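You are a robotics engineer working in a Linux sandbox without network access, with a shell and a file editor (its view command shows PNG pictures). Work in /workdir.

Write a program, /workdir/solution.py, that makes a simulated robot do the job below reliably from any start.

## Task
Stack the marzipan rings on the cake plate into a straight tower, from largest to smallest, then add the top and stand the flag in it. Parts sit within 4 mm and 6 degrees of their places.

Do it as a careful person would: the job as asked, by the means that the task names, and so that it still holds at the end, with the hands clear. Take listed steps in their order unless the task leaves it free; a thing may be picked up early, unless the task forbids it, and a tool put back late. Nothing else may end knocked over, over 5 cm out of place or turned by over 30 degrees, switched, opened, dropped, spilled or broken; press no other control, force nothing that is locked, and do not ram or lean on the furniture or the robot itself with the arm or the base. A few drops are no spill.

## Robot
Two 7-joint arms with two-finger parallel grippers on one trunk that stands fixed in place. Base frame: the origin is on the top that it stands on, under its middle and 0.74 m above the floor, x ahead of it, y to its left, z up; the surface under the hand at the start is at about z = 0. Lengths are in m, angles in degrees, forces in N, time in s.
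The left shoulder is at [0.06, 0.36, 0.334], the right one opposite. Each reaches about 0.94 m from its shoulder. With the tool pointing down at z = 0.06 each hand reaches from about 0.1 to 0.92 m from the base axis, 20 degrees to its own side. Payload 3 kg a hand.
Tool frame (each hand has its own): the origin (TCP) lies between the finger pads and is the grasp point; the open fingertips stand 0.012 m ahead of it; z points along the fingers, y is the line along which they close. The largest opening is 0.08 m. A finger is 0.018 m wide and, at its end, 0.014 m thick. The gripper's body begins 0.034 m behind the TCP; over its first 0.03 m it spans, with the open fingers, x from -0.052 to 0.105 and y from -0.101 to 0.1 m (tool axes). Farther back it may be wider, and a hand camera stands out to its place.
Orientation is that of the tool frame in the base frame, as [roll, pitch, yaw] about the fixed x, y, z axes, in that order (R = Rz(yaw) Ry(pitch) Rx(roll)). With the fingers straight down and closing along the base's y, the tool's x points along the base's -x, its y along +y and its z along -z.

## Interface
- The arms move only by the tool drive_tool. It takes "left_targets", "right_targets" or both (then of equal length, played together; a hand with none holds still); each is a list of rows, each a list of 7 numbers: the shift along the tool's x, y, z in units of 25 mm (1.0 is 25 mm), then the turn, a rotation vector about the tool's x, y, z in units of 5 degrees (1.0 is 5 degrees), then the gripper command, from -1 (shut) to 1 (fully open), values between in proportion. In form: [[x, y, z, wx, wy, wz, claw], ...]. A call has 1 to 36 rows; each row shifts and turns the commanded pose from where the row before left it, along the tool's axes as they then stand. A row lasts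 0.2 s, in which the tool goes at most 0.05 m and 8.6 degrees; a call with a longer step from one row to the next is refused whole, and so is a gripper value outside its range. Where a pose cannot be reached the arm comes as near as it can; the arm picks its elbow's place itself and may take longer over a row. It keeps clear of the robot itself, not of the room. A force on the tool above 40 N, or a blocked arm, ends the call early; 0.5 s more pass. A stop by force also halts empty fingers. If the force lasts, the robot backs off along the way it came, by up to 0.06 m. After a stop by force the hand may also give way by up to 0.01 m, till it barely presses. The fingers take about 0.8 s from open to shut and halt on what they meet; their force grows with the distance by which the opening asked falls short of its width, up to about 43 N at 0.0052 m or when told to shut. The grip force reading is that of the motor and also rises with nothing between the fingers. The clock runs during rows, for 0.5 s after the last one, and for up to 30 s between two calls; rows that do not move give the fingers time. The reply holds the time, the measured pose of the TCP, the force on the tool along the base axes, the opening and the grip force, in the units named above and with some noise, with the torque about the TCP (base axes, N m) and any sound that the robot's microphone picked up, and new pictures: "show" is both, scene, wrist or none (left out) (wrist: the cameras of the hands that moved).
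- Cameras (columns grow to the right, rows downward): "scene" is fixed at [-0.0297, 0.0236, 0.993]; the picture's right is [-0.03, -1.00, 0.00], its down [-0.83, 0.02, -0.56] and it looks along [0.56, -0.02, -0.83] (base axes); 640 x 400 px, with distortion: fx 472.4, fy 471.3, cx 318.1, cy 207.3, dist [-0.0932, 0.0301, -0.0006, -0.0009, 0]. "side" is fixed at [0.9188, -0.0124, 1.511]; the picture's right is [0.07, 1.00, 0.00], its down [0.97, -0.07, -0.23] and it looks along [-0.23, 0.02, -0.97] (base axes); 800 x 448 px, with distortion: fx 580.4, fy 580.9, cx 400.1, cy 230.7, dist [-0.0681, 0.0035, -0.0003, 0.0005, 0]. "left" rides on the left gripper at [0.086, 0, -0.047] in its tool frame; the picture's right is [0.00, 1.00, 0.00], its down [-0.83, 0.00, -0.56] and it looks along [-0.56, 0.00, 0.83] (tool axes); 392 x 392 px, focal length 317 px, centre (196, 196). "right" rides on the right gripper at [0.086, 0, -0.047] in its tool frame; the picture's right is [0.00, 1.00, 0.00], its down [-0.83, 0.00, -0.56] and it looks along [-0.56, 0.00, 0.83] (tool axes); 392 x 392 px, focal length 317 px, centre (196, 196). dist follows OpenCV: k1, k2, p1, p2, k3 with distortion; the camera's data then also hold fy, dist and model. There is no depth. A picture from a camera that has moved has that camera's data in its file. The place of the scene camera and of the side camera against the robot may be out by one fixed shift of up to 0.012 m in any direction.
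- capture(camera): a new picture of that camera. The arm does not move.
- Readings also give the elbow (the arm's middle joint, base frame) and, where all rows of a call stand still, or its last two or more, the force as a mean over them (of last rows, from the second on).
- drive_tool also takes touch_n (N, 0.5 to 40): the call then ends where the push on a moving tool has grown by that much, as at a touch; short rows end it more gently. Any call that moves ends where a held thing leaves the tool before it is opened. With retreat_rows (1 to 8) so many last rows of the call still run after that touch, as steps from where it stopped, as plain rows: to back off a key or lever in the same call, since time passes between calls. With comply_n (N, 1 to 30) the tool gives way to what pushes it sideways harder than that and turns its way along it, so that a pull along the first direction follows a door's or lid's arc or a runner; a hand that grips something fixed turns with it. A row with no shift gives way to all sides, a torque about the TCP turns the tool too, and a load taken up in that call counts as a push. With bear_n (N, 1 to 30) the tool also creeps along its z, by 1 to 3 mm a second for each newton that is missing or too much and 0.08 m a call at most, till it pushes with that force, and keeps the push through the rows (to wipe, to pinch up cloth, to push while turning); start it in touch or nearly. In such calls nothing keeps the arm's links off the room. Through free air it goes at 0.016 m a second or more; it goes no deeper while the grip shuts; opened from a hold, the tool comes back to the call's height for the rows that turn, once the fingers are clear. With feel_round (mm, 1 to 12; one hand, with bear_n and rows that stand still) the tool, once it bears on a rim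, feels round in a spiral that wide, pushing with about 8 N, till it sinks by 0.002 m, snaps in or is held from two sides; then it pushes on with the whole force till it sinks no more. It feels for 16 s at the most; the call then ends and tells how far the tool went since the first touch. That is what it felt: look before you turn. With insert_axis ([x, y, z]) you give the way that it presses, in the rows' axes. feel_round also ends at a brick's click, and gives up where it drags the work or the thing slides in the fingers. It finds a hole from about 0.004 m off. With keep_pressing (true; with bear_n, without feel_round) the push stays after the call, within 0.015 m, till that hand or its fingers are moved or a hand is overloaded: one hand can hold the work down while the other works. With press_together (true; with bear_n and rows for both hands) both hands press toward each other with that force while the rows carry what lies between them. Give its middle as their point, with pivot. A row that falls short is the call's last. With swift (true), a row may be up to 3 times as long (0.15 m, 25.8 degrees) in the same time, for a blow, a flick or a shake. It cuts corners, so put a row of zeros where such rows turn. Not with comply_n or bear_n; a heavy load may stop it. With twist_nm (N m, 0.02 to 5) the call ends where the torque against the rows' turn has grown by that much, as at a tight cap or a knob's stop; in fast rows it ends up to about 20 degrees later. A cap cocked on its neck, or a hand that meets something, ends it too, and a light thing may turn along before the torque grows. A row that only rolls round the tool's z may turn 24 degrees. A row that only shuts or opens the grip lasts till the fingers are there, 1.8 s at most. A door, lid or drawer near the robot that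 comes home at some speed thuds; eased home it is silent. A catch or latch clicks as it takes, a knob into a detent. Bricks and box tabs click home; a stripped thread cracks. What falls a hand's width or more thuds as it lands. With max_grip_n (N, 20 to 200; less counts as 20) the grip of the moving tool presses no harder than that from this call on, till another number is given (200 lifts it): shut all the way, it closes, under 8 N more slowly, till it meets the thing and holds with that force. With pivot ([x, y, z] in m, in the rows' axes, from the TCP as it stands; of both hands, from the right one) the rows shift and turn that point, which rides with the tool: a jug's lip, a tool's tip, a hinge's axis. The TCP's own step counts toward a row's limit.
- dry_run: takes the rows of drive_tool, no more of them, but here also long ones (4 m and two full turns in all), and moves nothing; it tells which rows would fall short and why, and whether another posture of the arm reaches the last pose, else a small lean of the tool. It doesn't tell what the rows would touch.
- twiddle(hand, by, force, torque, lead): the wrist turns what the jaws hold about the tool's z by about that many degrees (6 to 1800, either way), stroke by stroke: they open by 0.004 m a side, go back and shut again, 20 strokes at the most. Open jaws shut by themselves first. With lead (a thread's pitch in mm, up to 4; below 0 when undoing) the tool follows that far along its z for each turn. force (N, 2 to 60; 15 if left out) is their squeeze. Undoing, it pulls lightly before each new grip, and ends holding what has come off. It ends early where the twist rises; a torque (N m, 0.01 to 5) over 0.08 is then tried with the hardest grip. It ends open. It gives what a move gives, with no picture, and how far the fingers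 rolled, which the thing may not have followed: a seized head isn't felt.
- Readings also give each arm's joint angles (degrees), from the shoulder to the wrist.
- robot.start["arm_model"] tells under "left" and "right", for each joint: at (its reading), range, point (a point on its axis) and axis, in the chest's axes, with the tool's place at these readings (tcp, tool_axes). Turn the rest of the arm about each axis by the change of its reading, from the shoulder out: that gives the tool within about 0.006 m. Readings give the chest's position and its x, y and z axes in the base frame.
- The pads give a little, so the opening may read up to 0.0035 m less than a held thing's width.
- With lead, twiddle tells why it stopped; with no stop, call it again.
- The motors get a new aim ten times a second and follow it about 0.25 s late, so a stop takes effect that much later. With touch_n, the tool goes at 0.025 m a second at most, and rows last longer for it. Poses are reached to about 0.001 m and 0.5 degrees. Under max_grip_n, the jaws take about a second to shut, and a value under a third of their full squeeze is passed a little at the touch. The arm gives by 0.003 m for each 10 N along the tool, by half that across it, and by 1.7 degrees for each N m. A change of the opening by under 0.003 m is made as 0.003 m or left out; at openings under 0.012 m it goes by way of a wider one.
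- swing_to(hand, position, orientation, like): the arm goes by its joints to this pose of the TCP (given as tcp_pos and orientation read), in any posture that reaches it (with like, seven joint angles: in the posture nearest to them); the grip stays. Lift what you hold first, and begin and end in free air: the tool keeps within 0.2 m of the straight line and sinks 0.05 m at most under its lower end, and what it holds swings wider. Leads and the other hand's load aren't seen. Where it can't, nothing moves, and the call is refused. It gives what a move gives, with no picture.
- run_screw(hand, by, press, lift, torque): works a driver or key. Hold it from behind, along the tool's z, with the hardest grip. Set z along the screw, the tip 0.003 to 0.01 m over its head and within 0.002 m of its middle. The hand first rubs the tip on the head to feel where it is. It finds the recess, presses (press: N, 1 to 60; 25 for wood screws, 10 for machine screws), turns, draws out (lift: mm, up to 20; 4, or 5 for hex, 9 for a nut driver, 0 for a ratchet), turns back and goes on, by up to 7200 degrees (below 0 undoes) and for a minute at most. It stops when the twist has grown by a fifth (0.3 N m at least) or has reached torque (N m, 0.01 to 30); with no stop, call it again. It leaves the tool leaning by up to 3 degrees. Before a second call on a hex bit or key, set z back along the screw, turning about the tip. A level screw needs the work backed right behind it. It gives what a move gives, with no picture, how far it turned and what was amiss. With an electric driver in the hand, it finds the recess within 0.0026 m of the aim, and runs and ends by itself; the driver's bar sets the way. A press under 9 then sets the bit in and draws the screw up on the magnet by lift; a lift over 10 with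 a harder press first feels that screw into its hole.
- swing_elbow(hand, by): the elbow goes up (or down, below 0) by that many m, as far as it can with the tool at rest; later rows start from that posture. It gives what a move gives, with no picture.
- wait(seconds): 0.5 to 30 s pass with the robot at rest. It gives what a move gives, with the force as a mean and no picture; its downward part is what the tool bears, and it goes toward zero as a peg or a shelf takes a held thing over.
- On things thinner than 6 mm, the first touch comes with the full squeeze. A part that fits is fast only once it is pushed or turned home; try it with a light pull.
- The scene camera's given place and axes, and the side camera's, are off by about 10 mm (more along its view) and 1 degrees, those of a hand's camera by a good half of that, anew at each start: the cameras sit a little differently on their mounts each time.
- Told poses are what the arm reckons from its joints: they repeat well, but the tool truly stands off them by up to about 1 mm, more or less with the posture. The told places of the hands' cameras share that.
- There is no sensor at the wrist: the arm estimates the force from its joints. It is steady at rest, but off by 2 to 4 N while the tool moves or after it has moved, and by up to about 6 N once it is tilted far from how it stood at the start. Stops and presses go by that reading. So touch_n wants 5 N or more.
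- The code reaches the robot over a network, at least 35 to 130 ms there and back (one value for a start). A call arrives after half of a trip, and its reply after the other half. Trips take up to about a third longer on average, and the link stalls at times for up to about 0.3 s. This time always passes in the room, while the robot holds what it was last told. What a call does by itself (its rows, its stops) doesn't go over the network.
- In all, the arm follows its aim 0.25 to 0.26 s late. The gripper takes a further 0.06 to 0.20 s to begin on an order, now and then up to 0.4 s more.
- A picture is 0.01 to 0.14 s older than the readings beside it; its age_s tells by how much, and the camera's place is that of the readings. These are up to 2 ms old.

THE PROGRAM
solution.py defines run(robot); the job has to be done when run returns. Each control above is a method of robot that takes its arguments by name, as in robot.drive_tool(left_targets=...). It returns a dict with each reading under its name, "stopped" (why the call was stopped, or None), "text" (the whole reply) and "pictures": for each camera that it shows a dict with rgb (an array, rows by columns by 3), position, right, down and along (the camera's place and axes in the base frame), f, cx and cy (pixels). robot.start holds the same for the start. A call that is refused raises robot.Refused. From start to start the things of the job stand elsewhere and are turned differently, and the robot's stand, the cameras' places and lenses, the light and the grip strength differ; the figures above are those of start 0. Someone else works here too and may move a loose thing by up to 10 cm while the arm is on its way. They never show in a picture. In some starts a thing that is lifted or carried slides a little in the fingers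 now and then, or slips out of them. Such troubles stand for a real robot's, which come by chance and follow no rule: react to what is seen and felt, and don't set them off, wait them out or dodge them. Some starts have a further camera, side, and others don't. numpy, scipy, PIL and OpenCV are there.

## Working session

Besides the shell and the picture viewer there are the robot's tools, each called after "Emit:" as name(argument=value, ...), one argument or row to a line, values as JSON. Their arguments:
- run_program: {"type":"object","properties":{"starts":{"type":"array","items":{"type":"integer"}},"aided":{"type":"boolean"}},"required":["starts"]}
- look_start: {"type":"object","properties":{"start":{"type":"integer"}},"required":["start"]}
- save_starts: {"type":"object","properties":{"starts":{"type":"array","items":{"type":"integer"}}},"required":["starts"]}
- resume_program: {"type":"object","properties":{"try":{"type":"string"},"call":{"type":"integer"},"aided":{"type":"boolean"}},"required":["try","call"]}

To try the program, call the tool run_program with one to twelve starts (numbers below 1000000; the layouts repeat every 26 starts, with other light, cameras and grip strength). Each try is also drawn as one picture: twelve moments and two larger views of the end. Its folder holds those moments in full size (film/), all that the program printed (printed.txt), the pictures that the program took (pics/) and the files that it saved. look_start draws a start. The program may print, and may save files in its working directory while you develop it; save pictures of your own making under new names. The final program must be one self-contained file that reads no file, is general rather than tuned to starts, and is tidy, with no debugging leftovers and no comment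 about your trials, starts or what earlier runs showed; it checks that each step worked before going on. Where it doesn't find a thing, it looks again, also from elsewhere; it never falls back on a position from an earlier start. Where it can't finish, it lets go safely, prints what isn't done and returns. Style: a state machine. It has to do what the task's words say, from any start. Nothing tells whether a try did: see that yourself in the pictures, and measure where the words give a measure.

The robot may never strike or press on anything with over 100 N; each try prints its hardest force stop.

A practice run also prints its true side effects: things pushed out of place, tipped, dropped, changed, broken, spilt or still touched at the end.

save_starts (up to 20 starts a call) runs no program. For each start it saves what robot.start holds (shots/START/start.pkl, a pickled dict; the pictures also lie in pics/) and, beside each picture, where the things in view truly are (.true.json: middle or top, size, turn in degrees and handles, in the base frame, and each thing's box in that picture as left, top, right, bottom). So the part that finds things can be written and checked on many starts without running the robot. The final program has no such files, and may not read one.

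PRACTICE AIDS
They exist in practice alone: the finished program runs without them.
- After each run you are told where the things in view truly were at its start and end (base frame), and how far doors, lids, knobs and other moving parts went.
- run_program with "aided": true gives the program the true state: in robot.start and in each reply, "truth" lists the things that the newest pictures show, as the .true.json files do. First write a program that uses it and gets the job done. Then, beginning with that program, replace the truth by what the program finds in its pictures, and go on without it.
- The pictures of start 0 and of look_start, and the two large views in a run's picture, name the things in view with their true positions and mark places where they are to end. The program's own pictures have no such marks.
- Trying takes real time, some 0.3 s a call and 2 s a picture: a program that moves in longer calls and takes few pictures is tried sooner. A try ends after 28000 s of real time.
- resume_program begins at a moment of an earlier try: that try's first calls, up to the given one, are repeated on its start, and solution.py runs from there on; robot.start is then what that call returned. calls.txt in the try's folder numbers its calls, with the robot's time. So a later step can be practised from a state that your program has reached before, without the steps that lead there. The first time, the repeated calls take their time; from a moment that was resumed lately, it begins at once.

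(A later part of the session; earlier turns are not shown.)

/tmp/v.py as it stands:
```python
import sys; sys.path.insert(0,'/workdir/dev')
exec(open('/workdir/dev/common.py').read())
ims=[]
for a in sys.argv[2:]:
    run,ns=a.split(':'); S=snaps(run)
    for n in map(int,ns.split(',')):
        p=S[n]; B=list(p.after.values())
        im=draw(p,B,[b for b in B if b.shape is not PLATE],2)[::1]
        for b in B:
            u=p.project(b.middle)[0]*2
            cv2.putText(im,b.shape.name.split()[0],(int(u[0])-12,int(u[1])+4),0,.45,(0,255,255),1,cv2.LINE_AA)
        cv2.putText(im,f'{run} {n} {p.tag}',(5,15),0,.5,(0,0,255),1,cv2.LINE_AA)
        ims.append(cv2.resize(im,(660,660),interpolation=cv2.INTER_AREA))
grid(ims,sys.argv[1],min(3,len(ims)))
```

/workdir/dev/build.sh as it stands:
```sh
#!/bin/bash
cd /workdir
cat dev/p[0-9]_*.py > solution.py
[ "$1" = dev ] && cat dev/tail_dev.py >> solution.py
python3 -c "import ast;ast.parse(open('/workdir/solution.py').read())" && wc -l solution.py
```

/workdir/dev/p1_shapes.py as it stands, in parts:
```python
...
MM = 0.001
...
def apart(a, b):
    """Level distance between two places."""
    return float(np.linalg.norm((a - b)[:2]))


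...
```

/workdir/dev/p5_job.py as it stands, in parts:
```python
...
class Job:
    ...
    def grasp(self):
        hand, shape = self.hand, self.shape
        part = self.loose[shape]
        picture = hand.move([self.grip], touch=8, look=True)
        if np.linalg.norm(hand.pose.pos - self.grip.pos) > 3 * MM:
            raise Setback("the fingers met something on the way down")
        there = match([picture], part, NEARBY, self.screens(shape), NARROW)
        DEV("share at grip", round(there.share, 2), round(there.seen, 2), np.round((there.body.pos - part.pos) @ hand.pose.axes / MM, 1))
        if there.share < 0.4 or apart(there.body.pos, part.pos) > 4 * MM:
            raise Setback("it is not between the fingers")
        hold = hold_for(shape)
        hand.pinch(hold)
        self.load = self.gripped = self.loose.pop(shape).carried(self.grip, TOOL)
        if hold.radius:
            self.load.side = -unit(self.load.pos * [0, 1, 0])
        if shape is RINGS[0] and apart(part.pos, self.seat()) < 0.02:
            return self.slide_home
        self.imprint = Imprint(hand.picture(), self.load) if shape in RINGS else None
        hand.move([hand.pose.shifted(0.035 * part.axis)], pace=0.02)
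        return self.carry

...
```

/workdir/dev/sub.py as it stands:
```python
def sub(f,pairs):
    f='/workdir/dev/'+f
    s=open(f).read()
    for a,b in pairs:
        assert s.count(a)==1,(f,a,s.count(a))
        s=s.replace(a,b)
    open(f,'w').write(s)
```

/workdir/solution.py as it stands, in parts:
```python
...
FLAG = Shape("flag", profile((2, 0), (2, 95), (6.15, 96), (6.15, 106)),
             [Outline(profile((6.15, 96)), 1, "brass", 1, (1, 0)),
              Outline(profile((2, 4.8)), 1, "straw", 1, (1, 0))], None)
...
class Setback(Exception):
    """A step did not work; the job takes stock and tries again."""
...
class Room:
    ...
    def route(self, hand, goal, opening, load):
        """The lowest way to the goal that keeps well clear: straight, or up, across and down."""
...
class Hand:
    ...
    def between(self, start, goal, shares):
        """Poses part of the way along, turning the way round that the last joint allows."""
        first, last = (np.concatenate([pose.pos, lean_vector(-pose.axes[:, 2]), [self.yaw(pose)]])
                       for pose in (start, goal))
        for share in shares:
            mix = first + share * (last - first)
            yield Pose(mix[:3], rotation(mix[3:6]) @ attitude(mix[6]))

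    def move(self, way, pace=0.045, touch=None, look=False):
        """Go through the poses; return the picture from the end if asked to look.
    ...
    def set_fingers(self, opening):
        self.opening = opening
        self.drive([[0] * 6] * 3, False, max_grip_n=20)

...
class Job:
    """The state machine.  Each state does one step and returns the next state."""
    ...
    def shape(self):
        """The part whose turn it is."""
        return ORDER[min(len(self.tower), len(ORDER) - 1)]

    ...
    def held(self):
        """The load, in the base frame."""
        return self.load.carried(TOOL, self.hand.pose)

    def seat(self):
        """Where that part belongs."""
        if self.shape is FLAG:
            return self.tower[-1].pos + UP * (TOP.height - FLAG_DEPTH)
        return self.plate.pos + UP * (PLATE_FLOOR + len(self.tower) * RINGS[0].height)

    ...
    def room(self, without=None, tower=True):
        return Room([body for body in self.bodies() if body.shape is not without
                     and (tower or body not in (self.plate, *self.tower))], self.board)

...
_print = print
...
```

Emit:
run_program(
  starts=[12,45,46,48],
  aided=true,
)

```text
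start 12: the program ran to its end; ended at 127 s after 37 calls; force stops 0; side effects: none; picture: runs/021_start12/film.png
truly, at the start (base frame, m): blue-rimmed cake plate middle [0.624, 0.017, 0.02], turned 89.0 degrees; marzipan ring middle [0.516, -0.342, 0.02], turned -84.0 degrees; marzipan ring middle [0.581, 0.202, 0.02], turned 89.0 degrees; marzipan ring middle [0.757, -0.389, 0.02], turned -99.0 degrees; marzipan ring middle [0.579, 0.409, 0.02], turned 7.0 degrees; marzipan ring middle [0.657, -0.183, 0.02], turned 104.0 degrees; marzipan ring middle [0.832, 0.423, 0.018], turned -83.0 degrees; marzipan ring middle [0.796, -0.216, 0.02], turned 73.0 degrees; marzipan ring middle [0.747, 0.245, 0.02], turned 89.0 degrees; marzipan ring middle [0.793, -0.11, 0.02], turned 89.0 degrees; marzipan ring middle [0.732, 0.462, 0.015], turned -100.0 degrees; marzipan top middle [0.812, -0.032, 0.024], turned 143.0 degrees; cake flag middle [0.795, 0.086, 0.064], turned 89.0 degrees; ring cake leaflet middle [0.333, 0.067, 0.133], turned 79.0 degrees; cake board middle [0.669, 0.016, 0.013], turned 89.0 degrees
truly, at the end (base frame, m): blue-rimmed cake plate middle [0.624, 0.017, 0.02], turned 89.0 degrees; marzipan ring middle [0.624, 0.017, 0.031], turned -79.0 degrees; marzipan ring middle [0.581, 0.202, 0.02], turned 89.0 degrees; marzipan ring middle [0.757, -0.389, 0.02], turned -99.0 degrees; marzipan ring middle [0.579, 0.409, 0.02], turned 7.0 degrees; marzipan ring middle [0.657, -0.183, 0.02], turned 104.0 degrees; marzipan ring middle [0.832, 0.423, 0.018], turned -83.0 degrees; marzipan ring middle [0.796, -0.216, 0.02], turned 73.0 degrees; marzipan ring middle [0.747, 0.245, 0.02], turned 89.0 degrees; marzipan ring middle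 [0.793, -0.11, 0.02], turned 89.0 degrees; marzipan ring middle [0.732, 0.462, 0.015], turned -100.0 degrees; marzipan top middle [0.812, -0.032, 0.024], turned 143.0 degrees; cake flag middle [0.795, 0.086, 0.064], turned 89.0 degrees
145 mm ring: 4.1 mm and 0.3 degrees off
Not done: 135 mm ring, 125 mm ring, 115 mm ring, 105 mm ring, 95 mm ring, 85 mm ring, 75 mm ring, 65 mm ring, 55 mm ring, top, flag

start 45: the program ran to its end; ended at 168 s after 51 calls; force stops 0; side effects: none; picture: runs/021_start45/film.png
truly, at the start (base frame, m): blue-rimmed cake plate middle [0.473, 0.014, 0.02], turned 88.0 degrees; marzipan ring middle [0.337, -0.341, 0.019], turned 169.0 degrees; marzipan ring middle [0.434, 0.201, 0.02], turned 88.0 degrees; marzipan ring middle [0.569, -0.405, 0.02], turned 178.0 degrees; marzipan ring middle [0.369, 0.406, 0.02], turned -164.0 degrees; marzipan ring middle [0.413, -0.164, 0.02], turned 88.0 degrees; marzipan ring middle [0.56, 0.386, 0.02], turned -87.0 degrees; marzipan ring middle [0.567, -0.194, 0.02], turned 88.0 degrees; marzipan ring middle [0.681, 0.245, 0.02], turned -81.0 degrees; marzipan ring middle [0.679, -0.233, 0.02], turned -15.0 degrees; marzipan ring middle [0.666, 0.367, 0.02], turned 130.0 degrees; marzipan top middle [0.669, -0.059, 0.024], turned -154.0 degrees; cake flag middle [0.645, 0.08, 0.064], turned 88.0 degrees; cake board middle [0.518, 0.013, 0.013], turned 88.0 degrees
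truly, at the end (base frame, m): blue-rimmed cake plate middle [0.473, 0.014, 0.02], turned 88.0 degrees; marzipan ring middle [0.472, 0.018, 0.031], turned 150.0 degrees; marzipan ring middle [0.434, 0.201, 0.02], turned 88.0 degrees; marzipan ring middle [0.569, -0.405, 0.02], turned 178.0 degrees; marzipan ring middle [0.369, 0.406, 0.02], turned -164.0 degrees; marzipan ring middle [0.413, -0.164, 0.02], turned 88.0 degrees; marzipan ring middle [0.56, 0.386, 0.02], turned -87.0 degrees; marzipan ring middle [0.567, -0.194, 0.02], turned 88.0 degrees; marzipan ring middle [0.681, 0.245, 0.02], turned -81.0 degrees; marzipan ring middle [0.679, -0.233, 0.02], turned -15.0 degrees; marzipan ring middle [0.666, 0.367, 0.02], turned 130.0 degrees; marzipan top middle [0.669, -0.059, 0.024], turned -154.0 degrees; cake flag middle [0.645, 0.08, 0.064], turned 88.0 degrees
145 mm ring: 3.5 mm and 0.4 degrees off
145 mm ring: it is not between the fingers
145 mm ring: it is not between the fingers
145 mm ring: it is not between the fingers
145 mm ring: it is not between the fingers
145 mm ring: it is not between the fingers
145 mm ring: it is not between the fingers
Not done: 145 mm ring, 135 mm ring, 125 mm ring, 115 mm ring, 105 mm ring, 95 mm ring, 85 mm ring, 75 mm ring, 65 mm ring, 55 mm ring, top, flag

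start 46: the program ran to its end; ended at 110 s after 35 calls; force stops 0; side effects: none; picture: runs/021_start46/film.png
truly, at the start (base frame, m): blue-rimmed cake plate middle [0.469, 0.055, 0.02], turned 91.0 degrees; marzipan ring middle [0.386, -0.281, 0.02], turned -4.0 degrees; marzipan ring middle [0.422, 0.24, 0.02], turned 91.0 degrees; marzipan ring middle [0.623, -0.355, 0.02], turned -176.0 degrees; marzipan ring middle [0.351, 0.411, 0.02], turned -90.0 degrees; marzipan ring middle [0.416, -0.125, 0.02], turned 91.0 degrees; marzipan ring middle [0.539, 0.377, 0.02], turned 88.0 degrees; marzipan ring middle [0.677, -0.201, 0.02], turned 64.0 degrees; marzipan ring middle [0.548, 0.239, 0.02], turned 95.0 degrees; marzipan ring middle [0.573, -0.141, 0.02], turned -180.0 degrees; marzipan ring middle [0.69, 0.307, 0.017], turned -31.0 degrees; marzipan top middle [0.699, 0.028, 0.019], turned -162.0 degrees; cake flag middle [0.639, 0.128, 0.064], turned 91.0 degrees; cake board middle [0.514, 0.056, 0.013], turned 91.0 degrees
truly, at the end (base frame, m): blue-rimmed cake plate middle [0.47, 0.055, 0.02], turned 91.0 degrees; marzipan ring middle [0.47, 0.054, 0.031], turned 5.0 degrees; marzipan ring middle [0.422, 0.24, 0.02], turned 91.0 degrees; marzipan ring middle [0.623, -0.355, 0.02], turned -176.0 degrees; marzipan ring middle [0.351, 0.411, 0.02], turned -90.0 degrees; marzipan ring middle [0.416, -0.125, 0.02], turned 91.0 degrees; marzipan ring middle [0.539, 0.377, 0.02], turned 88.0 degrees; marzipan ring middle [0.677, -0.201, 0.02], turned 64.0 degrees; marzipan ring middle [0.548, 0.239, 0.02], turned 95.0 degrees; marzipan ring middle [0.573, -0.141, 0.02], turned -180.0 degrees; marzipan ring middle [0.69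, 0.307, 0.017], turned -31.0 degrees; marzipan top middle [0.699, 0.028, 0.019], turned -162.0 degrees; cake flag middle [0.639, 0.128, 0.064], turned 91.0 degrees
truly, parts that move: gift tray left wall top turns from 90 (shut) to 0 (open) degrees: -0 at the start, -0 to -0 on the way, -0 at the end; gift tray left outer wall turns from 90 (shut) to 0 (open) degrees: 0 at the start, 0 to 0 on the way, 0 at the end
145 mm ring: 5.1 mm and 0.4 degrees off
Not done: 135 mm ring, 125 mm ring, 115 mm ring, 105 mm ring, 95 mm ring, 85 mm ring, 75 mm ring, 65 mm ring, 55 mm ring, top, flag

start 48: the program ran to its end; ended at 108 s after 34 calls; force stops 0; side effects: none; picture: runs/021_start48/film.png
truly, at the start (base frame, m): blue-rimmed cake plate middle [0.474, -0.064, 0.02], turned 88.0 degrees; marzipan ring middle [0.419, -0.454, 0.02], turned 104.0 degrees; marzipan ring middle [0.435, 0.122, 0.02], turned 88.0 degrees; marzipan ring middle [0.636, -0.464, 0.02], turned -34.0 degrees; marzipan ring middle [0.431, 0.362, 0.02], turned -82.0 degrees; marzipan ring middle [0.413, -0.242, 0.02], turned 88.0 degrees; marzipan ring middle [0.634, 0.335, 0.02], turned -17.0 degrees; marzipan ring middle [0.534, -0.241, 0.02], turned 95.0 degrees; marzipan ring middle [0.601, 0.162, 0.02], turned 88.0 degrees; marzipan ring middle [0.686, -0.198, 0.019], turned 1.0 degrees; marzipan ring middle [0.633, 0.066, 0.02], turned 88.0 degrees; marzipan top middle [0.698, -0.114, 0.02], turned 130.0 degrees; cake flag middle [0.646, 0.001, 0.064], turned 88.0 degrees; cake board middle [0.519, -0.066, 0.013], turned 88.0 degrees; ring cake leaflet middle [0.176, -0.025, 0.133], turned 92.0 degrees
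truly, at the end (base frame, m): blue-rimmed cake plate middle [0.474, -0.064, 0.02], turned 88.0 degrees; marzipan ring middle [0.474, -0.063, 0.031], turned 114.0 degrees; marzipan ring middle [0.435, 0.122, 0.02], turned 88.0 degrees; marzipan ring middle [0.636, -0.464, 0.02], turned -34.0 degrees; marzipan ring middle [0.431, 0.362, 0.02], turned -82.0 degrees; marzipan ring middle [0.413, -0.242, 0.02], turned 88.0 degrees; marzipan ring middle [0.634, 0.335, 0.02], turned -17.0 degrees; marzipan ring middle [0.534, -0.241, 0.02], turned 95.0 degrees; marzipan ring middle [0.601, 0.162, 0.02], turned 88.0 degrees; marzipan ring middle [0.686, -0.198, 0.019], turned 1.0 degrees; marzipan ring middle [0.633, 0.066, 0.02], turned 88.0 degrees; marzipan top middle [0.698, -0.114, 0.02], turned 130.0 degrees; cake flag middle [0.646, 0.001, 0.064], turned 88.0 degrees
145 mm ring: 4.9 mm and 0.3 degrees off
Not done: 135 mm ring, 125 mm ring, 115 mm ring, 105 mm ring, 95 mm ring, 85 mm ring, 75 mm ring, 65 mm ring, 55 mm ring, top, flag
```

```bash
cd /workdir; grep -h "share at grip" runs/021*/dev.txt; grep -n "grasp\|slide_home" runs/021_start45/dev.txt runs/021_start46/dev.txt | cut -c1-260; python3 /tmp/v.py a 021_start45:26,27,28 021_start46:26,27,28
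```

```text
share at grip 0.97 0.28 [-0.9  0.4  0.3]
share at grip 0.8 0.48 [-0.9 -0.1  0.1]
share at grip 0.99 0.3 [-0.2  0.1 -0.5]
share at grip 0.0 0.0 [0. 0. 0.]
share at grip 0.0 0.0 [0. 0. 0.]
share at grip 0.0 0.0 [0. 0. 0.]
share at grip 0.0 0.0 [0. 0. 0.]
share at grip 0.0 0.0 [0. 0. 0.]
share at grip 0.0 0.0 [0. 0. 0.]
share at grip 0.94 0.3 [-0.1  0.1 -0. ]
share at grip 1.0 0.01 [-0.2 -0.2 -0. ]
share at grip 0.76 0.28 [-0.8  0.3  0.1]
share at grip 0.95 0.49 [-0.9  0.2  0. ]
runs/021_start45/dev.txt:15:   [15] t=64.4 cpu=0.2 grasp 145 mm ring r 11 p=[0.3957, -0.3223, 0.0398] o=[-171.7, 11.7, -68.0] F=[-0.3, 0.4, 2.0] gap=0.0339 0.1 q=[9, 13, 4, 158, 78, 12, -176] 
runs/021_start45/dev.txt:17:   [16] t=66.2 cpu=0.1 grasp 145 mm ring r 3 p=[0.3956, -0.3222, 0.0397] o=[-171.7, 11.8, -68.1] F=[0.0, 0.8, 1.9] gap=0.0166 8.8 q=[9, 13, 4, 158, 78, 12, -176] 
runs/021_start45/dev.txt:18:   [18] t=68.1 cpu=0.1 grasp 145 mm ring r 5 p=[0.3909, -0.3224, 0.0744] o=[-171.6, 11.7, -68.0] F=[-0.3, -0.2, -1.0] gap=0.0166 8.9 q=[10, 4, 1, 164, 64, 14, -162]  held true [-0.4 64.1 12.7] tilt 9 est [ 0.4 63.  10.7]
runs/021_start45/dev.txt:32:   [29] t=102.2 cpu=0.2 grasp 145 mm ring l 12 p=[0.4167, -0.014, 0.0427] o=[-179.5, 0.5, 120.3] F=[1.7, 0.9, 3.3] gap=0.0346 0.1 q=[40, 27, 5, 133, -5, 20, -10] 
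runs/021_start45/dev.txt:38:   [33] t=114.8 cpu=0.2 grasp 145 mm ring l 12 p=[0.4128, -0.0038, 0.0431] o=[-179.9, 0.4, 110.3] F=[1.9, 0.0, 0.0] gap=0.0342 0.1 q=[38, 26, 6, 135, -8, 20, -18] 
runs/021_start45/dev.txt:44:   [37] t=126.7 cpu=0.2 grasp 145 mm ring l 11 p=[0.4129, -0.0033, 0.0439] o=[-180.0, 0.4, 109.8] F=[0.3, 2.3, 2.1] gap=0.0346 0.1 q=[36, 26, 8, 135, -10, 20, -18] 
runs/021_start45/dev.txt:50:   [41] t=138.9 cpu=0.2 grasp 145 mm ring l 12 p=[0.4126, -0.0034, 0.0426] o=[-179.7, 0.5, 110.3] F=[0.2, 1.2, 2.2] gap=0.0339 0.1 q=[36, 26, 8, 135, -9, 20, -18] 
runs/021_start45/dev.txt:56:   [45] t=150.9 cpu=0.2 grasp 145 mm ring l 11 p=[0.413, -0.003, 0.0425] o=[-180.0, 0.2, 109.9] F=[3.0, 1.1, 2.7] gap=0.0342 0.1 q=[35, 26, 9, 134, -12, 20, -16] 
runs/021_start45/dev.txt:62:   [49] t=162.8 cpu=0.2 grasp 145 mm ring l 11 p=[0.4134, -0.0038, 0.0426] o=[-179.8, 0.6, 110.1] F=[0.2, -0.6, 1.4] gap=0.0339 0.1 q=[35, 26, 9, 135, -11, 19, -17] 
runs/021_start46/dev.txt:15:   [15] t=62.9 cpu=0.4 grasp 145 mm ring r 12 p=[0.435, -0.3204, 0.0278] o=[179.8, 0.5, -130.3] F=[0.0, 0.6, 0.0] gap=0.0337 0.2 q=[-1, 18, 4, 158, -10, 5, -37] 
runs/021_start46/dev.txt:17:   [16] t=64.7 cpu=0.1 grasp 145 mm ring r 3 p=[0.435, -0.3204, 0.0278] o=[179.9, 0.5, -130.3] F=[0.2, 0.5, 0.1] gap=0.0173 11.9 q=[-1, 18, 4, 158, -10, 5, -37] 
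runs/021_start46/dev.txt:18:   [18] t=66.4 cpu=0.1 grasp 145 mm ring r 5 p=[0.4348, -0.3207, 0.0633] o=[180.0, 0.5, -130.3] F=[-0.2, 0.6, -0.6] gap=0.0172 10.7 q=[-5, 10, 9, 159, -6, 10, -39]  held true [-0.1 62.8  8.3] tilt 0 est [-0.  63.   8.5]
runs/021_start46/dev.txt:32:   [29] t=98.5 cpu=0.2 grasp 145 mm ring l 11 p=[0.4044, 0.0425, 0.0437] o=[180.0, 0.4, 100.1] F=[0.8, 1.3, 3.1] gap=0.0343 0.0 q=[34, 22, 7, 142, -9, 16, -31] 
runs/021_start46/dev.txt:34:   [30] t=100.5 cpu=0.0 grasp 145 mm ring l 3 p=[0.4043, 0.0425, 0.0437] o=[180.0, 0.4, 100.1] F=[0.8, 1.6, 3.2] gap=0.0168 8.6 q=[34, 22, 7, 142, -9, 16, -31] 
runs/021_start46/dev.txt:35:   [31] t=101.5 cpu=0.0 slide_home/shift_load 145 mm ring l 2 p=[0.4077, 0.0438, 0.0438] o=[180.0, 0.4, 100.0] F=[-0.2, -1.4, 4.2] gap=0.0168 8.1 q=[33, 22, 7, 142, -9, 16, -31]  held true [-0.7 63.1 12.8] tilt 0 est [ 0.  63.  11.9
runs/021_start46/dev.txt:36:   [32] t=102.8 cpu=0.0 slide_home/let_go 145 mm ring l 3 p=[0.4077, 0.044, 0.0426] o=[180.0, 0.4, 100.0] F=[1.2, -1.0, 2.8] gap=0.0298 0.2 q=[33, 22, 7, 142, -9, 16, -31] 
runs/021_start46/dev.txt:37:   [33] t=104.3 cpu=0.0 slide_home/let_go 145 mm ring l 5 p=[0.4079, 0.0444, 0.0777] o=[180.0, 0.4, 100.1] F=[0.0, 0.9, -0.9] gap=0.0298 0.0 q=[32, 16, 10, 143, -7, 20, -33] Traceback (most recent call last):
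  File "/tmp/v.py", line 7, in <module>
    p=S[n]; B=list(p.after.values())
      ~^^^
KeyError: 26
```

```bash
cd /workdir/dev; python3 - <<'EOF'
from sub import sub
sub('p5_job.py',[
('''        if there.share < 0.4 or apart(there.body.pos, part.pos) > 4 * MM:
''','''        if there.seen > 0.1 and (there.share < 0.4 or apart(there.body.pos, part.pos) > 4 * MM):
''')])
EOF
cd /workdir; ls runs | head -20; ls runs/007*; grep -il "slip\|left the tool\|leaves" runs/*/printed.txt runs/*/calls.txt runs/*/dev.txt 2>/dev/null | head; grep -i -B3 -A3 "slip" runs/007*/printed.txt | cut -c1-330 | head -40
```

```text
003_start0
004_start0
005_start9
006_start9
007_start0
008_start1
008_start11
008_start12
008_start14
008_start15
008_start2
008_start20
008_start24
008_start3
008_start5
008_start6
008_start8
009_start0
009_start1
009_start6
calls.txt
film
film.png
log.pkl
pics
printed.txt
solution.py
runs/006_start9/printed.txt
runs/007_start0/printed.txt
runs/009_start0/printed.txt
   [55] t=150.6 cpu=0.0 grasp 115 mm ring l 3 p=[0.3452, 0.4368, 0.0264] o=[-179.1, -19.2, 169.5] F=[0.2, 2.6, 2.9] gap=0.0167 12.9 q=[12, 14, -22, 161, -1, 24, -20]  MOVED 115 mm ring [0.337 0.389 0.017]->[0.334 0.39  0.018] tilt 9
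   [56] t=152.1 cpu=0.0 grasp 115 mm ring l 5 p=[0.3402, 0.4385, 0.0609] o=[-179.1, -19.2, 169.5] F=[0.7, 1.2, 1.2] gap=0.0167 13.4 q=[14, 5, -26, 163, -8, 31, -15]  held true [ -0.7 -48.6   9.9] tilt 9 est [ -4.7 -48.    8.6]
   [57] t=154.1 cpu=0.2 carry/travel 115 mm ring l 29 p=[0.3403, 0.4384, 0.23] o=[-179.2, -19.1, 169.6] F=[2.5, 0.3, 0.7] gap=0.0154 0.0 q=[12, -29, -25, 159, -18, 68, -8] stopped in row 7 (left hand): the held thing left the tool; the commanded pose is now the measured one held true [-99.8  30.4 192.5] tilt 7 est [ -4.7 -48.   
115 mm ring: it slipped out of the fingers
   [58] t=155.6 cpu=0.0 recover 115 mm ring l 5 p=[0.3532, 0.4366, 0.2679] o=[-179.2, -19.2, 169.5] F=[0.6, 1.3, 0.8] gap=0.0154 0.1 q=[13, -30, -23, 154, -16, 74, -9] 
   [59] t=157.4 cpu=0.0 search/lookouts/look/travel 115 mm ring l 6 p=[0.3335, 0.3898, 0.2862] o=[-179.8, -24.9, 179.9] F=[0.0, 0.6, -0.5] gap=0.0796 0.1 q=[14, -31, -18, 152, -9, 83, 4] 
   [60] t=160.1 cpu=0.5 inspect/look/travel 115 mm ring l 8 p=[0.3742, 0.4623, 0.154] o=[179.8, -15.0, 160.1] F=[1.4, -1.4, 2.7] gap=0.0796 0.1 q=[12, -12, -28, 160, -21, 46, -19] 
```

```bash
cd /workdir; grep -i -B2 -A1 "slip\|left the tool" runs/006_start9/printed.txt runs/009_start0/printed.txt | cut -c1-380 | head -30; grep -il "left the tool" runs/*/printed.txt runs/*/dev.txt
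```

```text
runs/006_start9/printed.txt-lift ('ring', 0.145) 0.018 right t 13.6 err [ 0.1  0.2 -0.2] [-0.3 -0.   0.1] F [0.9, 3.1, 1.2] gap 0.0192 3.8 None q [-4.5, 6.1, -5.2, 169.9, 11.8, 4.2, -21.4]
runs/006_start9/printed.txt-## lifted [0.364, -0.367, 0.034] 12 gap 0.0192 F 3.8 [0.96, 3.05, 1.21] [-0.34, 0.11, 0.05]
runs/006_start9/printed.txt: right t 14.9 err [0.3 0.2 0.5] [-0.1 -0.4  0.1] F [-1.3, 1.8, 2.6] gap 0.018 0.9 stopped in row 4 (right hand): the held thing left the tool; the commanded pose is now the measured one q [-12.5, 14.3, 3.9, 168.1, 16.2, -2.9, -24.9]
runs/006_start9/printed.txt- right t 16.5 err [ 0.4  0.3 -0.1] [-0.  0. -0.] F [0.0, 0.6, 1.7] gap 0.032 0.1 None q [-11.0, 14.6, 2.6, 167.8, 16.4, -2.4, -24.8]
--
runs/009_start0/printed.txt-   [30] t=86.3 cpu=0.0 grasp 135 mm ring l 3 p=[0.4758, 0.1988, 0.0269] o=[-179.6, 0.2, 110.0] F=[0.8, 0.3, 0.4] gap=0.0188 0.0 q=[17, 23, 3, 145, -4, 12, -46] 
runs/009_start0/printed.txt-   [31] t=87.7 cpu=0.0 grasp 135 mm ring l 3 p=[0.4758, 0.1988, 0.0269] o=[-179.6, 0.2, 110.0] F=[0.9, 0.3, 0.5] gap=0.0249 0.0 q=[17, 23, 3, 145, -4, 12, -46] 
runs/009_start0/printed.txt:   [32] t=89.5 cpu=0.0 grasp 135 mm ring l 3 p=[0.4758, 0.1988, 0.0269] o=[-179.7, 0.2, 110.0] F=[0.8, 0.0, 0.5] gap=0.0152 42.6 q=[17, 23, 3, 145, -4, 12, -46] stopped in row 3 (left hand): the held thing left the tool; the commanded pose is now the measured one
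runs/009_start0/printed.txt-   [33] t=90.9 cpu=0.0 grasp 135 mm ring l 3 p=[0.4758, 0.1988, 0.0268] o=[-179.7, 0.2, 110.0] F=[0.8, 0.2, 0.5] gap=0.0217 0.0 q=[17, 23, 3, 145, -4, 12, -46] 
runs/006_start9/printed.txt
runs/007_start0/printed.txt
runs/009_start0/printed.txt
```

```bash
cd /workdir/dev; cat > extra_drop.py <<'EOF'

_travel = Job.travel
_rng = None
_dropped = set()
def _dropping(self, goal, look=False):
    global _rng
    if _rng is None:
        _rng = np.random.default_rng(int(abs(self.robot.start['left_tcp_pos'][0] + self.robot.start['right_tcp_pos'][1]) * 1e4))
    hand = self.hand
    if self.load and self.shape is not FLAG and self.shape not in _dropped and _rng.random() < 0.35:
        _dropped.add(self.shape)
        way = self.room().route(hand, goal, max(hand.gap, hand.opening), self.load)
        legs = list(zip([hand.pose] + way, way))
        lengths = np.array([np.linalg.norm(b.pos - a.pos) for a, b in legs])
        k = _rng.choice(len(legs), p=lengths / lengths.sum())
        stop = next(hand.between(*legs[k], [_rng.random()]))
        hand.move(way[:k] + [stop], 0.035)
        _print('TEST DROP', self.shape.name, np.round(self.held.pos, 3), 'from seat', round(apart(self.held.pos, self.seat()), 3))
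        hand.set_fingers(hand.gap + 0.008)
        raise Setback("it slipped out of the fingers")
    return _travel(self, goal, look)
Job.travel = _dropping
EOF
./build.sh dev; cat extra_drop.py >> ../solution.py
```

```text
1624 solution.py
```

Emit:
run_program(
  starts=[49,50,51,52,53,54],
  aided=true,
)

```text
start 49: the program ran to its end; ended at 517 s after 186 calls; force stops 0; side effects: none; picture: runs/022_start49/film.png
truly, at the start (base frame, m): blue-rimmed cake plate middle [0.463, 0.035, 0.02], turned 89.0 degrees; marzipan ring middle [0.393, -0.329, 0.02], turned 165.0 degrees; marzipan ring middle [0.433, 0.268, 0.02], turned -77.0 degrees; marzipan ring middle [0.637, -0.303, 0.02], turned -3.0 degrees; marzipan ring middle [0.458, 0.468, 0.019], turned 36.0 degrees; marzipan ring middle [0.406, -0.144, 0.02], turned 89.0 degrees; marzipan ring middle [0.648, 0.395, 0.02], turned -9.0 degrees; marzipan ring middle [0.56, -0.171, 0.02], turned 89.0 degrees; marzipan ring middle [0.658, 0.278, 0.02], turned -98.0 degrees; marzipan ring middle [0.654, -0.106, 0.02], turned 10.0 degrees; marzipan ring middle [0.564, 0.246, 0.02], turned -13.0 degrees; marzipan top middle [0.627, 0.034, 0.024], turned 40.0 degrees; cake flag middle [0.634, 0.104, 0.064], turned 89.0 degrees; cake board middle [0.508, 0.035, 0.013], turned 89.0 degrees; ring cake leaflet middle [0.183, 0.003, 0.133], turned 85.0 degrees
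truly, at the end (base frame, m): blue-rimmed cake plate middle [0.463, 0.035, 0.02], turned 89.0 degrees; marzipan ring middle [0.463, 0.036, 0.031], turned 170.0 degrees; marzipan ring middle [0.464, 0.035, 0.048], turned -72.0 degrees; marzipan ring middle [0.463, 0.036, 0.065], turned 7.0 degrees; marzipan ring middle [0.464, 0.036, 0.082], turned 37.0 degrees; marzipan ring middle [0.463, 0.036, 0.099], turned 96.0 degrees; marzipan ring middle [0.463, 0.036, 0.116], turned -12.0 degrees; marzipan ring middle [0.464, 0.035, 0.133], turned 94.0 degrees; marzipan ring middle [0.463, 0.035, 0.15], turned -110.0 degrees; marzipan ring middle [0.468, 0.031, 0.167], turned 15.0 degrees; marzipan ring middle [0.564, 0.246, 0.02], turned -13.0 degrees; marzipan top middle [0.627, 0.034, 0.024], turned 40.0 degrees; cake flag middle [0.634, 0.104, 0.064], turned 89.0 degrees
truly, parts that move: settle lid turns from 0 (shut) to 97 (open) degrees: -0 at the start, -0 to -0 on the way, -0 at the end
TEST DROP 125 mm ring [ 0.541 -0.115  0.096] from seat 0.17
125 mm ring: it slipped out of the fingers
TEST DROP 105 mm ring [ 0.405 -0.144  0.077] from seat 0.188
105 mm ring: it slipped out of the fingers
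TEST DROP 75 mm ring [0.638 0.253 0.142] from seat 0.279
75 mm ring: it slipped out of the fingers
TEST DROP 65 mm ring [0.468 0.032 0.211] from seat 0.006
65 mm ring: it slipped out of the fingers
Not done: 65 mm ring, 55 mm ring, top, flag
the 65 mm ring was not found

start 50: the program ran to its end; ended at 459 s after 184 calls; force stops 0; side effects: none; picture: runs/022_start50/film.png
truly, at the start (base frame, m): blue-rimmed cake plate middle [0.471, 0.015, 0.02], turned 90.0 degrees; marzipan ring middle [0.445, -0.401, 0.02], turned 176.0 degrees; marzipan ring middle [0.427, 0.2, 0.02], turned 90.0 degrees; marzipan ring middle [0.633, -0.396, 0.02], turned -114.0 degrees; marzipan ring middle [0.326, 0.39, 0.016], turned -81.0 degrees; marzipan ring middle [0.448, -0.16, 0.02], turned -72.0 degrees; marzipan ring middle [0.593, 0.447, 0.019], turned 153.0 degrees; marzipan ring middle [0.595, -0.24, 0.02], turned -2.0 degrees; marzipan ring middle [0.589, 0.212, 0.02], turned 176.0 degrees; marzipan ring middle [0.671, -0.086, 0.02], turned 123.0 degrees; marzipan ring middle [0.684, 0.209, 0.02], turned -128.0 degrees; marzipan top middle [0.618, 0.002, 0.024], turned -85.0 degrees; cake flag middle [0.641, 0.085, 0.064], turned 90.0 degrees; cake board middle [0.516, 0.014, 0.013], turned 90.0 degrees
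truly, at the end (base frame, m): blue-rimmed cake plate middle [0.471, 0.015, 0.02], turned 90.0 degrees; marzipan ring middle [0.471, 0.015, 0.031], turned -174.0 degrees; marzipan ring middle [0.471, 0.015, 0.048], turned 105.0 degrees; marzipan ring middle [0.471, 0.014, 0.065], turned -109.0 degrees; marzipan ring middle [0.473, 0.014, 0.082], turned -82.0 degrees; marzipan ring middle [0.472, 0.015, 0.099], turned -68.0 degrees; marzipan ring middle [0.472, 0.015, 0.116], turned 143.0 degrees; marzipan ring middle [0.473, 0.014, 0.133], turned -1.0 degrees; marzipan ring middle [0.472, 0.015, 0.15], turned 176.0 degrees; marzipan ring middle [0.472, 0.015, 0.167], turned 129.0 degrees; marzipan ring middle [0.471, 0.015, 0.184], turned -128.0 degrees; marzipan top middle [0.472, 0.015, 0.205], turned -95.0 degrees; cake flag middle [0.475, 0.039, 0.248], turned 85.0 degrees
truly, parts that move: settle lid turns from 0 (shut) to 97 (open) degrees: -0 at the start, -0 to -0 on the way, -0 at the end
TEST DROP 145 mm ring [ 0.456 -0.249  0.077] from seat 0.264
145 mm ring: it slipped out of the fingers
TEST DROP top [0.618 0.002 0.118] from seat 0.147
top: it slipped out of the fingers
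The tower is complete.

start 51: the program ran to its end; ended at 460 s after 198 calls; force stops 0; side effects: none; picture: runs/022_start51/film.png
truly, at the start (base frame, m): blue-rimmed cake plate middle [0.465, -0.052, 0.02], turned 91.0 degrees; marzipan ring middle [0.371, -0.413, 0.02], turned 165.0 degrees; marzipan ring middle [0.417, 0.132, 0.02], turned 91.0 degrees; marzipan ring middle [0.591, -0.426, 0.02], turned -178.0 degrees; marzipan ring middle [0.428, 0.35, 0.02], turned 85.0 degrees; marzipan ring middle [0.443, -0.24, 0.02], turned -16.0 degrees; marzipan ring middle [0.577, 0.349, 0.02], turned -88.0 degrees; marzipan ring middle [0.625, -0.284, 0.02], turned 179.0 degrees; marzipan ring middle [0.581, 0.18, 0.02], turned 91.0 degrees; marzipan ring middle [0.637, -0.174, 0.02], turned 91.0 degrees; marzipan ring middle [0.675, 0.118, 0.02], turned -105.0 degrees; marzipan top middle [0.578, 0.095, 0.024], turned -143.0 degrees; cake flag middle [0.634, 0.022, 0.064], turned 91.0 degrees; cake board middle [0.51, -0.051, 0.013], turned 91.0 degrees
truly, at the end (base frame, m): blue-rimmed cake plate middle [0.465, -0.052, 0.02], turned 91.0 degrees; marzipan ring middle [0.465, -0.052, 0.031], turned -179.0 degrees; marzipan ring middle [0.463, -0.052, 0.048], turned 56.0 degrees; marzipan ring middle [0.466, -0.052, 0.065], turned -173.0 degrees; marzipan ring middle [0.464, -0.053, 0.082], turned 87.0 degrees; marzipan ring middle [0.466, -0.053, 0.099], turned -15.0 degrees; marzipan ring middle [0.464, -0.053, 0.116], turned -97.0 degrees; marzipan ring middle [0.466, -0.053, 0.133], turned -171.0 degrees; marzipan ring middle [0.465, -0.053, 0.15], turned 92.0 degrees; marzipan ring middle [0.465, -0.053, 0.167],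 turned 92.0 degrees; marzipan ring middle [0.465, -0.053, 0.184], turned -111.0 degrees; marzipan top middle [0.465, -0.052, 0.205], turned -137.0 degrees; cake flag middle [0.467, -0.028, 0.248], turned 84.0 degrees
TEST DROP 145 mm ring [ 0.411 -0.258  0.167] from seat 0.212
145 mm ring: it slipped out of the fingers
TEST DROP 135 mm ring [0.415 0.131 0.062] from seat 0.19
135 mm ring: it slipped out of the fingers
TEST DROP 115 mm ring [0.451 0.08  0.111] from seat 0.133
115 mm ring: it slipped out of the fingers
The tower is complete.

start 52: the program ran to its end; ended at 506 s after 206 calls; force stops 0; side effects: none; picture: runs/022_start52/film.png
truly, at the start (base frame, m): blue-rimmed cake plate middle [0.465, -0.006, 0.02], turned 90.0 degrees; marzipan ring middle [0.384, -0.417, 0.018], turned 97.0 degrees; marzipan ring middle [0.42, 0.179, 0.02], turned 90.0 degrees; marzipan ring middle [0.649, -0.417, 0.018], turned 159.0 degrees; marzipan ring middle [0.337, 0.389, 0.018], turned 23.0 degrees; marzipan ring middle [0.399, -0.197, 0.02], turned -11.0 degrees; marzipan ring middle [0.541, 0.434, 0.017], turned -63.0 degrees; marzipan ring middle [0.517, -0.171, 0.02], turned -92.0 degrees; marzipan ring middle [0.586, 0.224, 0.02], turned 90.0 degrees; marzipan ring middle [0.659, -0.161, 0.02], turned -84.0 degrees; marzipan ring middle [0.675, 0.15, 0.02], turned 128.0 degrees; marzipan top middle [0.657, -0.069, 0.024], turned -155.0 degrees; cake flag middle [0.635, 0.065, 0.064], turned 90.0 degrees; cake board middle [0.51, -0.006, 0.013], turned 90.0 degrees; ring cake leaflet middle [0.184, -0.023, 0.133], turned 90.0 degrees
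truly, at the end (base frame, m): blue-rimmed cake plate middle [0.465, -0.006, 0.02], turned 90.0 degrees; marzipan ring middle [0.465, -0.005, 0.031], turned 94.0 degrees; marzipan ring middle [0.466, -0.008, 0.048], turned 115.0 degrees; marzipan ring middle [0.465, -0.006, 0.065], turned 162.0 degrees; marzipan ring middle [0.465, -0.007, 0.082], turned 28.0 degrees; marzipan ring middle [0.464, -0.007, 0.099], turned -6.0 degrees; marzipan ring middle [0.467, -0.007, 0.116], turned -71.0 degrees; marzipan ring middle [0.467, -0.007, 0.133], turned -84.0 degrees; marzipan ring middle [0.467, -0.007, 0.15], turned 87.0 degrees; marzipan ring middle [0.47, -0.007, 0.167], turned -86.0 degrees; marzipan ring middle [0.47, -0.007, 0.184], turned 139.0 degrees; marzipan top middle [0.465, -0.007, 0.205], turned -150.0 degrees; cake flag middle [0.468, 0.016, 0.248], turned 84.0 degrees
TEST DROP 95 mm ring [0.494 0.162 0.139] from seat 0.171
95 mm ring: it slipped out of the fingers
TEST DROP 85 mm ring [ 0.516 -0.171  0.124] from seat 0.174
85 mm ring: it slipped out of the fingers
85 mm ring: it slipped out of the fingers
TEST DROP 75 mm ring [0.586 0.224 0.059] from seat 0.261
75 mm ring: it slipped out of the fingers
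The tower is complete.

start 53: the program ran to its end; ended at 546 s after 216 calls; force stops 0; side effects: none; picture: runs/022_start53/film.png
truly, at the start (base frame, m): blue-rimmed cake plate middle [0.515, -0.005, 0.02], turned 91.0 degrees; marzipan ring middle [0.481, -0.44, 0.019], turned 3.0 degrees; marzipan ring middle [0.468, 0.18, 0.02], turned 91.0 degrees; marzipan ring middle [0.674, -0.332, 0.02], turned -6.0 degrees; marzipan ring middle [0.366, 0.354, 0.017], turned 123.0 degrees; marzipan ring middle [0.492, -0.193, 0.02], turned -168.0 degrees; marzipan ring middle [0.645, 0.381, 0.02], turned 84.0 degrees; marzipan ring middle [0.617, -0.209, 0.02], turned 91.0 degrees; marzipan ring middle [0.617, 0.262, 0.02], turned 33.0 degrees; marzipan ring middle [0.725, -0.142, 0.02], turned -7.0 degrees; marzipan ring middle [0.66, 0.142, 0.02], turned 165.0 degrees; marzipan top middle [0.739, -0.043, 0.021], turned -67.0 degrees; cake flag middle [0.684, 0.068, 0.064], turned 91.0 degrees; cake board middle [0.56, -0.004, 0.013], turned 91.0 degrees; ring cake leaflet middle [0.246, -0.084, 0.133], turned 86.0 degrees
truly, at the end (base frame, m): blue-rimmed cake plate middle [0.515, -0.005, 0.02], turned 91.0 degrees; marzipan ring middle [0.515, -0.005, 0.031], turned -8.0 degrees; marzipan ring middle [0.515, -0.005, 0.048], turned 90.0 degrees; marzipan ring middle [0.516, -0.004, 0.065], turned 5.0 degrees; marzipan ring middle [0.515, -0.005, 0.082], turned 133.0 degrees; marzipan ring middle [0.515, -0.005, 0.099], turned -161.0 degrees; marzipan ring middle [0.516, -0.004, 0.116], turned 79.0 degrees; marzipan ring middle [0.517, -0.005, 0.133], turned 91.0 degrees; marzipan ring middle [0.517, -0.005, 0.15], turned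 24.0 degrees; marzipan ring middle [0.516, -0.006, 0.167], turned -7.0 degrees; marzipan ring middle [0.515, -0.005, 0.184], turned 161.0 degrees; marzipan top middle [0.515, -0.004, 0.205], turned -35.0 degrees; cake flag middle [0.517, 0.02, 0.248], turned 85.0 degrees
TEST DROP 135 mm ring [0.513 0.003 0.093] from seat 0.008
135 mm ring: it slipped out of the fingers
105 mm ring: the two views of it disagree
TEST DROP 105 mm ring [ 0.484 -0.145  0.123] from seat 0.144
105 mm ring: it slipped out of the fingers
TEST DROP 85 mm ring [ 0.608 -0.192  0.14 ] from seat 0.21
85 mm ring: it slipped out of the fingers
TEST DROP 65 mm ring [ 0.705 -0.129  0.171] from seat 0.228
65 mm ring: it slipped out of the fingers
The tower is complete.

start 54: the program ran to its end; ended at 427 s after 146 calls; force stops 0; side effects: none; picture: runs/022_start54/film.png
truly, at the start (base frame, m): blue-rimmed cake plate middle [0.479, -0.021, 0.02], turned 90.0 degrees; marzipan ring middle [0.39, -0.403, 0.02], turned 104.0 degrees; marzipan ring middle [0.435, 0.164, 0.02], turned 90.0 degrees; marzipan ring middle [0.641, -0.45, 0.02], turned 106.0 degrees; marzipan ring middle [0.494, 0.415, 0.018], turned -136.0 degrees; marzipan ring middle [0.429, -0.234, 0.02], turned -16.0 degrees; marzipan ring middle [0.649, 0.363, 0.02], turned -9.0 degrees; marzipan ring middle [0.6, -0.246, 0.02], turned -2.0 degrees; marzipan ring middle [0.576, 0.228, 0.02], turned -178.0 degrees; marzipan ring middle [0.648, -0.147, 0.02], turned 90.0 degrees; marzipan ring middle [0.679, 0.151, 0.02], turned -18.0 degrees; marzipan top middle [0.591, 0.106, 0.024], turned 83.0 degrees; cake flag middle [0.65, 0.049, 0.064], turned 90.0 degrees; cake board middle [0.524, -0.021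, 0.013], turned 90.0 degrees
truly, at the end (base frame, m): blue-rimmed cake plate middle [0.479, -0.021, 0.02], turned 90.0 degrees; marzipan ring middle [0.479, -0.021, 0.031], turned 104.0 degrees; marzipan ring middle [0.48, -0.022, 0.048], turned 114.0 degrees; marzipan ring middle [0.479, -0.021, 0.065], turned 122.0 degrees; marzipan ring middle [0.479, -0.022, 0.082], turned -141.0 degrees; marzipan ring middle [0.479, -0.02, 0.099], turned -15.0 degrees; marzipan ring middle [0.481, -0.02, 0.116], turned -16.0 degrees; marzipan ring middle [0.6, -0.246, 0.02], turned -2.0 degrees; marzipan ring middle [0.576, 0.228, 0.02], turned -178.0 degrees; marzipan ring middle [0.648, -0.147, 0.02], turned 90.0 degrees; marzipan ring middle [0.679, 0.151, 0.02], turned -18.0 degrees; marzipan top middle [0.591, 0.106, 0.024], turned 83.0 degrees; cake flag middle [0.65, 0.049, 0.064], turned 90.0 degrees
TEST DROP 145 mm ring [ 0.481 -0.022  0.124] from seat 0.002
145 mm ring: it slipped out of the fingers
TEST DROP 125 mm ring [ 0.495 -0.059  0.108] from seat 0.042
125 mm ring: it slipped out of the fingers
95 mm ring: it slipped out of the fingers
TEST DROP 95 mm ring [ 0.48  -0.02   0.163] from seat 0.002
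95 mm ring: it slipped out of the fingers
Not done: 95 mm ring, 85 mm ring, 75 mm ring, 65 mm ring, 55 mm ring, top, flag
the 95 mm ring was not found
```

```bash
cd /workdir; grep -n "MOVED\|in place\|off$" runs/022_start52/dev.txt | tail -22 | sed 's/o=\[.*q=\[[^]]*\]//' | cut -c1-260; grep -n -A14 "carry/travel 55 mm" runs/022_start52/dev.txt | cut -c1-330 | head -16
```

```text
24:   [22] t=77.5 cpu=0.0 set_down/put/let_go 145 mm ring r 3 p=[0.4962, -0.0608, 0.0444]   MOVED 145 mm ring [ 0.465 -0.005  0.035]->[ 0.465 -0.005  0.031] tilt 0
27:145 mm ring: in place, 0.6 mm and 0.3 degrees off
43:135 mm ring: in place, 1.6 mm and 0.2 degrees off
59:125 mm ring: in place, 0.8 mm and 0.1 degrees off
75:115 mm ring: in place, 0.6 mm and 0.1 degrees off
91:105 mm ring: in place, 0.7 mm and 0.1 degrees off
119:95 mm ring: in place, 2.4 mm and 0.0 degrees off
155:85 mm ring: in place, 0.1 mm and 0.0 degrees off
182:75 mm ring: in place, 1.2 mm and 0.0 degrees off
199:65 mm ring: in place, 0.6 mm and 0.0 degrees off
215:55 mm ring: in place, 1.6 mm and 0.0 degrees off
231:top: in place, 0.3 mm and 0.0 degrees off
243:   [202] t=493.0 cpu=0.0 set_down/put/let_go flag r 3 p=[0.4658, -0.0071, 0.3028]   MOVED flag [0.467 0.013 0.25 ]->[0.468 0.016 0.248] tilt 5
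247:flag: in place, 1.1 mm and 4.7 degrees off
207:   [176] t=432.3 cpu=0.3 carry/travel 55 mm ring l 17 p=[0.4649, -0.0074, 0.2447] o=[179.7, -0.1, 104.8] F=[1.6, 1.0, -0.2] gap=0.0509 11.8 q=[24, 6, 18, 125, -3, 49, -31]  held true [-0.6 -0.1  6.7] tilt 0 est [-0.   0.   6.5]
208-imprint 0.977 [ 0.3 -0.6  0. ] [ 0.1 -0.  -5. ]
209-   [177] t=434.3 cpu=0.1 set_down/put 55 mm ring l 6 p=[0.465, -0.0053, 0.2014] o=[-179.8, 0.0, 104.8] F=[0.7, -0.5, -0.7] gap=0.0509 11.9 q=[24, 10, 18, 127, -4, 44, -30]  held true [-0.7 -0.2  6.4] tilt 0 est [ 0.3 -0.6  6.5]
210-imprint 0.984 [ 0.2 -0.6  0.1] [ 0.1  0.2 -4.9]
211-   [178] t=435.9 cpu=0.0 set_down/put/shift_load 55 mm ring l 4 p=[0.4661, -0.0062, 0.1899] o=[-179.8, 0.0, 104.8] F=[0.7, 0.2, 0.4] gap=0.0509 11.5 q=[24, 12, 18, 127, -5, 42, -30] stopped in row 4 (left hand): the force on the tool changed by as much as was asked; the commanded pose now li held true [-0.7 -0.3  6.9] tilt 0
212-   [179] t=437.3 cpu=0.0 set_down/put/let_go 55 mm ring l 3 p=[0.4661, -0.0063, 0.1899] o=[-179.8, 0.0, 104.8] F=[0.8, -0.2, -0.8] gap=0.0637 0.1 q=[24, 12, 18, 127, -5, 42, -30] 
213-   [180] t=439.0 cpu=0.0 set_down/put/let_go 55 mm ring l 5 p=[0.4659, -0.0065, 0.2246] o=[-179.8, 0.0, 104.8] F=[1.0, 0.6, -0.9] gap=0.0637 0.0 q=[24, 8, 18, 126, -3, 47, -31] 
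214-   [181] t=440.7 cpu=0.1 verify/look/travel 55 mm ring l 5 p=[0.4573, 0.0253, 0.3073] o=[-179.8, 0.0, 104.8] F=[1.1, 0.0, -0.2] gap=0.0797 0.1 q=[22, -3, 18, 126, 1, 57, -36] 
215-55 mm ring: in place, 1.6 mm and 0.0 degrees off
216-   [182] t=444.5 cpu=0.3 inspect/look/use/travel top l 14 p=[0.6593, 0.4602, 0.3359] o=[-179.9, 0.4, 180.0] F=[1.9, -0.1, 0.3] gap=0.0797 0.1 q=[-3, 10, -6, 105, 1, 64, -10] 
217-   [183] t=447.8 cpu=0.1 inspect/look/travel top r 13 p=[0.6483, -0.0893, 0.1355] o=[-179.8, -0.1, -110.1] F=[-0.2, -0.5, 2.3] gap=0.08 0.1 q=[13, 32, 13, 105, -10, 44, -39] 
218-   [184] t=449.7 cpu=0.2 inspect/travel top r 5 p=[0.6555, -0.0693, 0.0713] o=[179.7, 0.0, -109.9] F=[-0.6, 1.0, 2.6] gap=0.056 0.1 q=[15, 41, 12, 100, -12, 40, -37] 
219-   [185] t=452.7 cpu=0.2 grasp top r 11 p=[0.6557, -0.0691, 0.0263] o=[179.8, 0.0, -109.8] F=[-0.8, -0.8, 3.2] gap=0.056 0.1 q=[16, 46, 11, 98, -12, 37, -37] 
220-share at grip 0.97 0.7 [ 0.4  0.  -0.2]
221-   [186] t=454.5 cpu=0.0 grasp top r 3 p=[0.6559, -0.0693, 0.0265] o=[-179.7, 0.1, -109.9] F=[-1.0, -1.5, 1.7] gap=0.0381 14.0 q=[16, 46, 10, 99, -13, 36, -36] 
```

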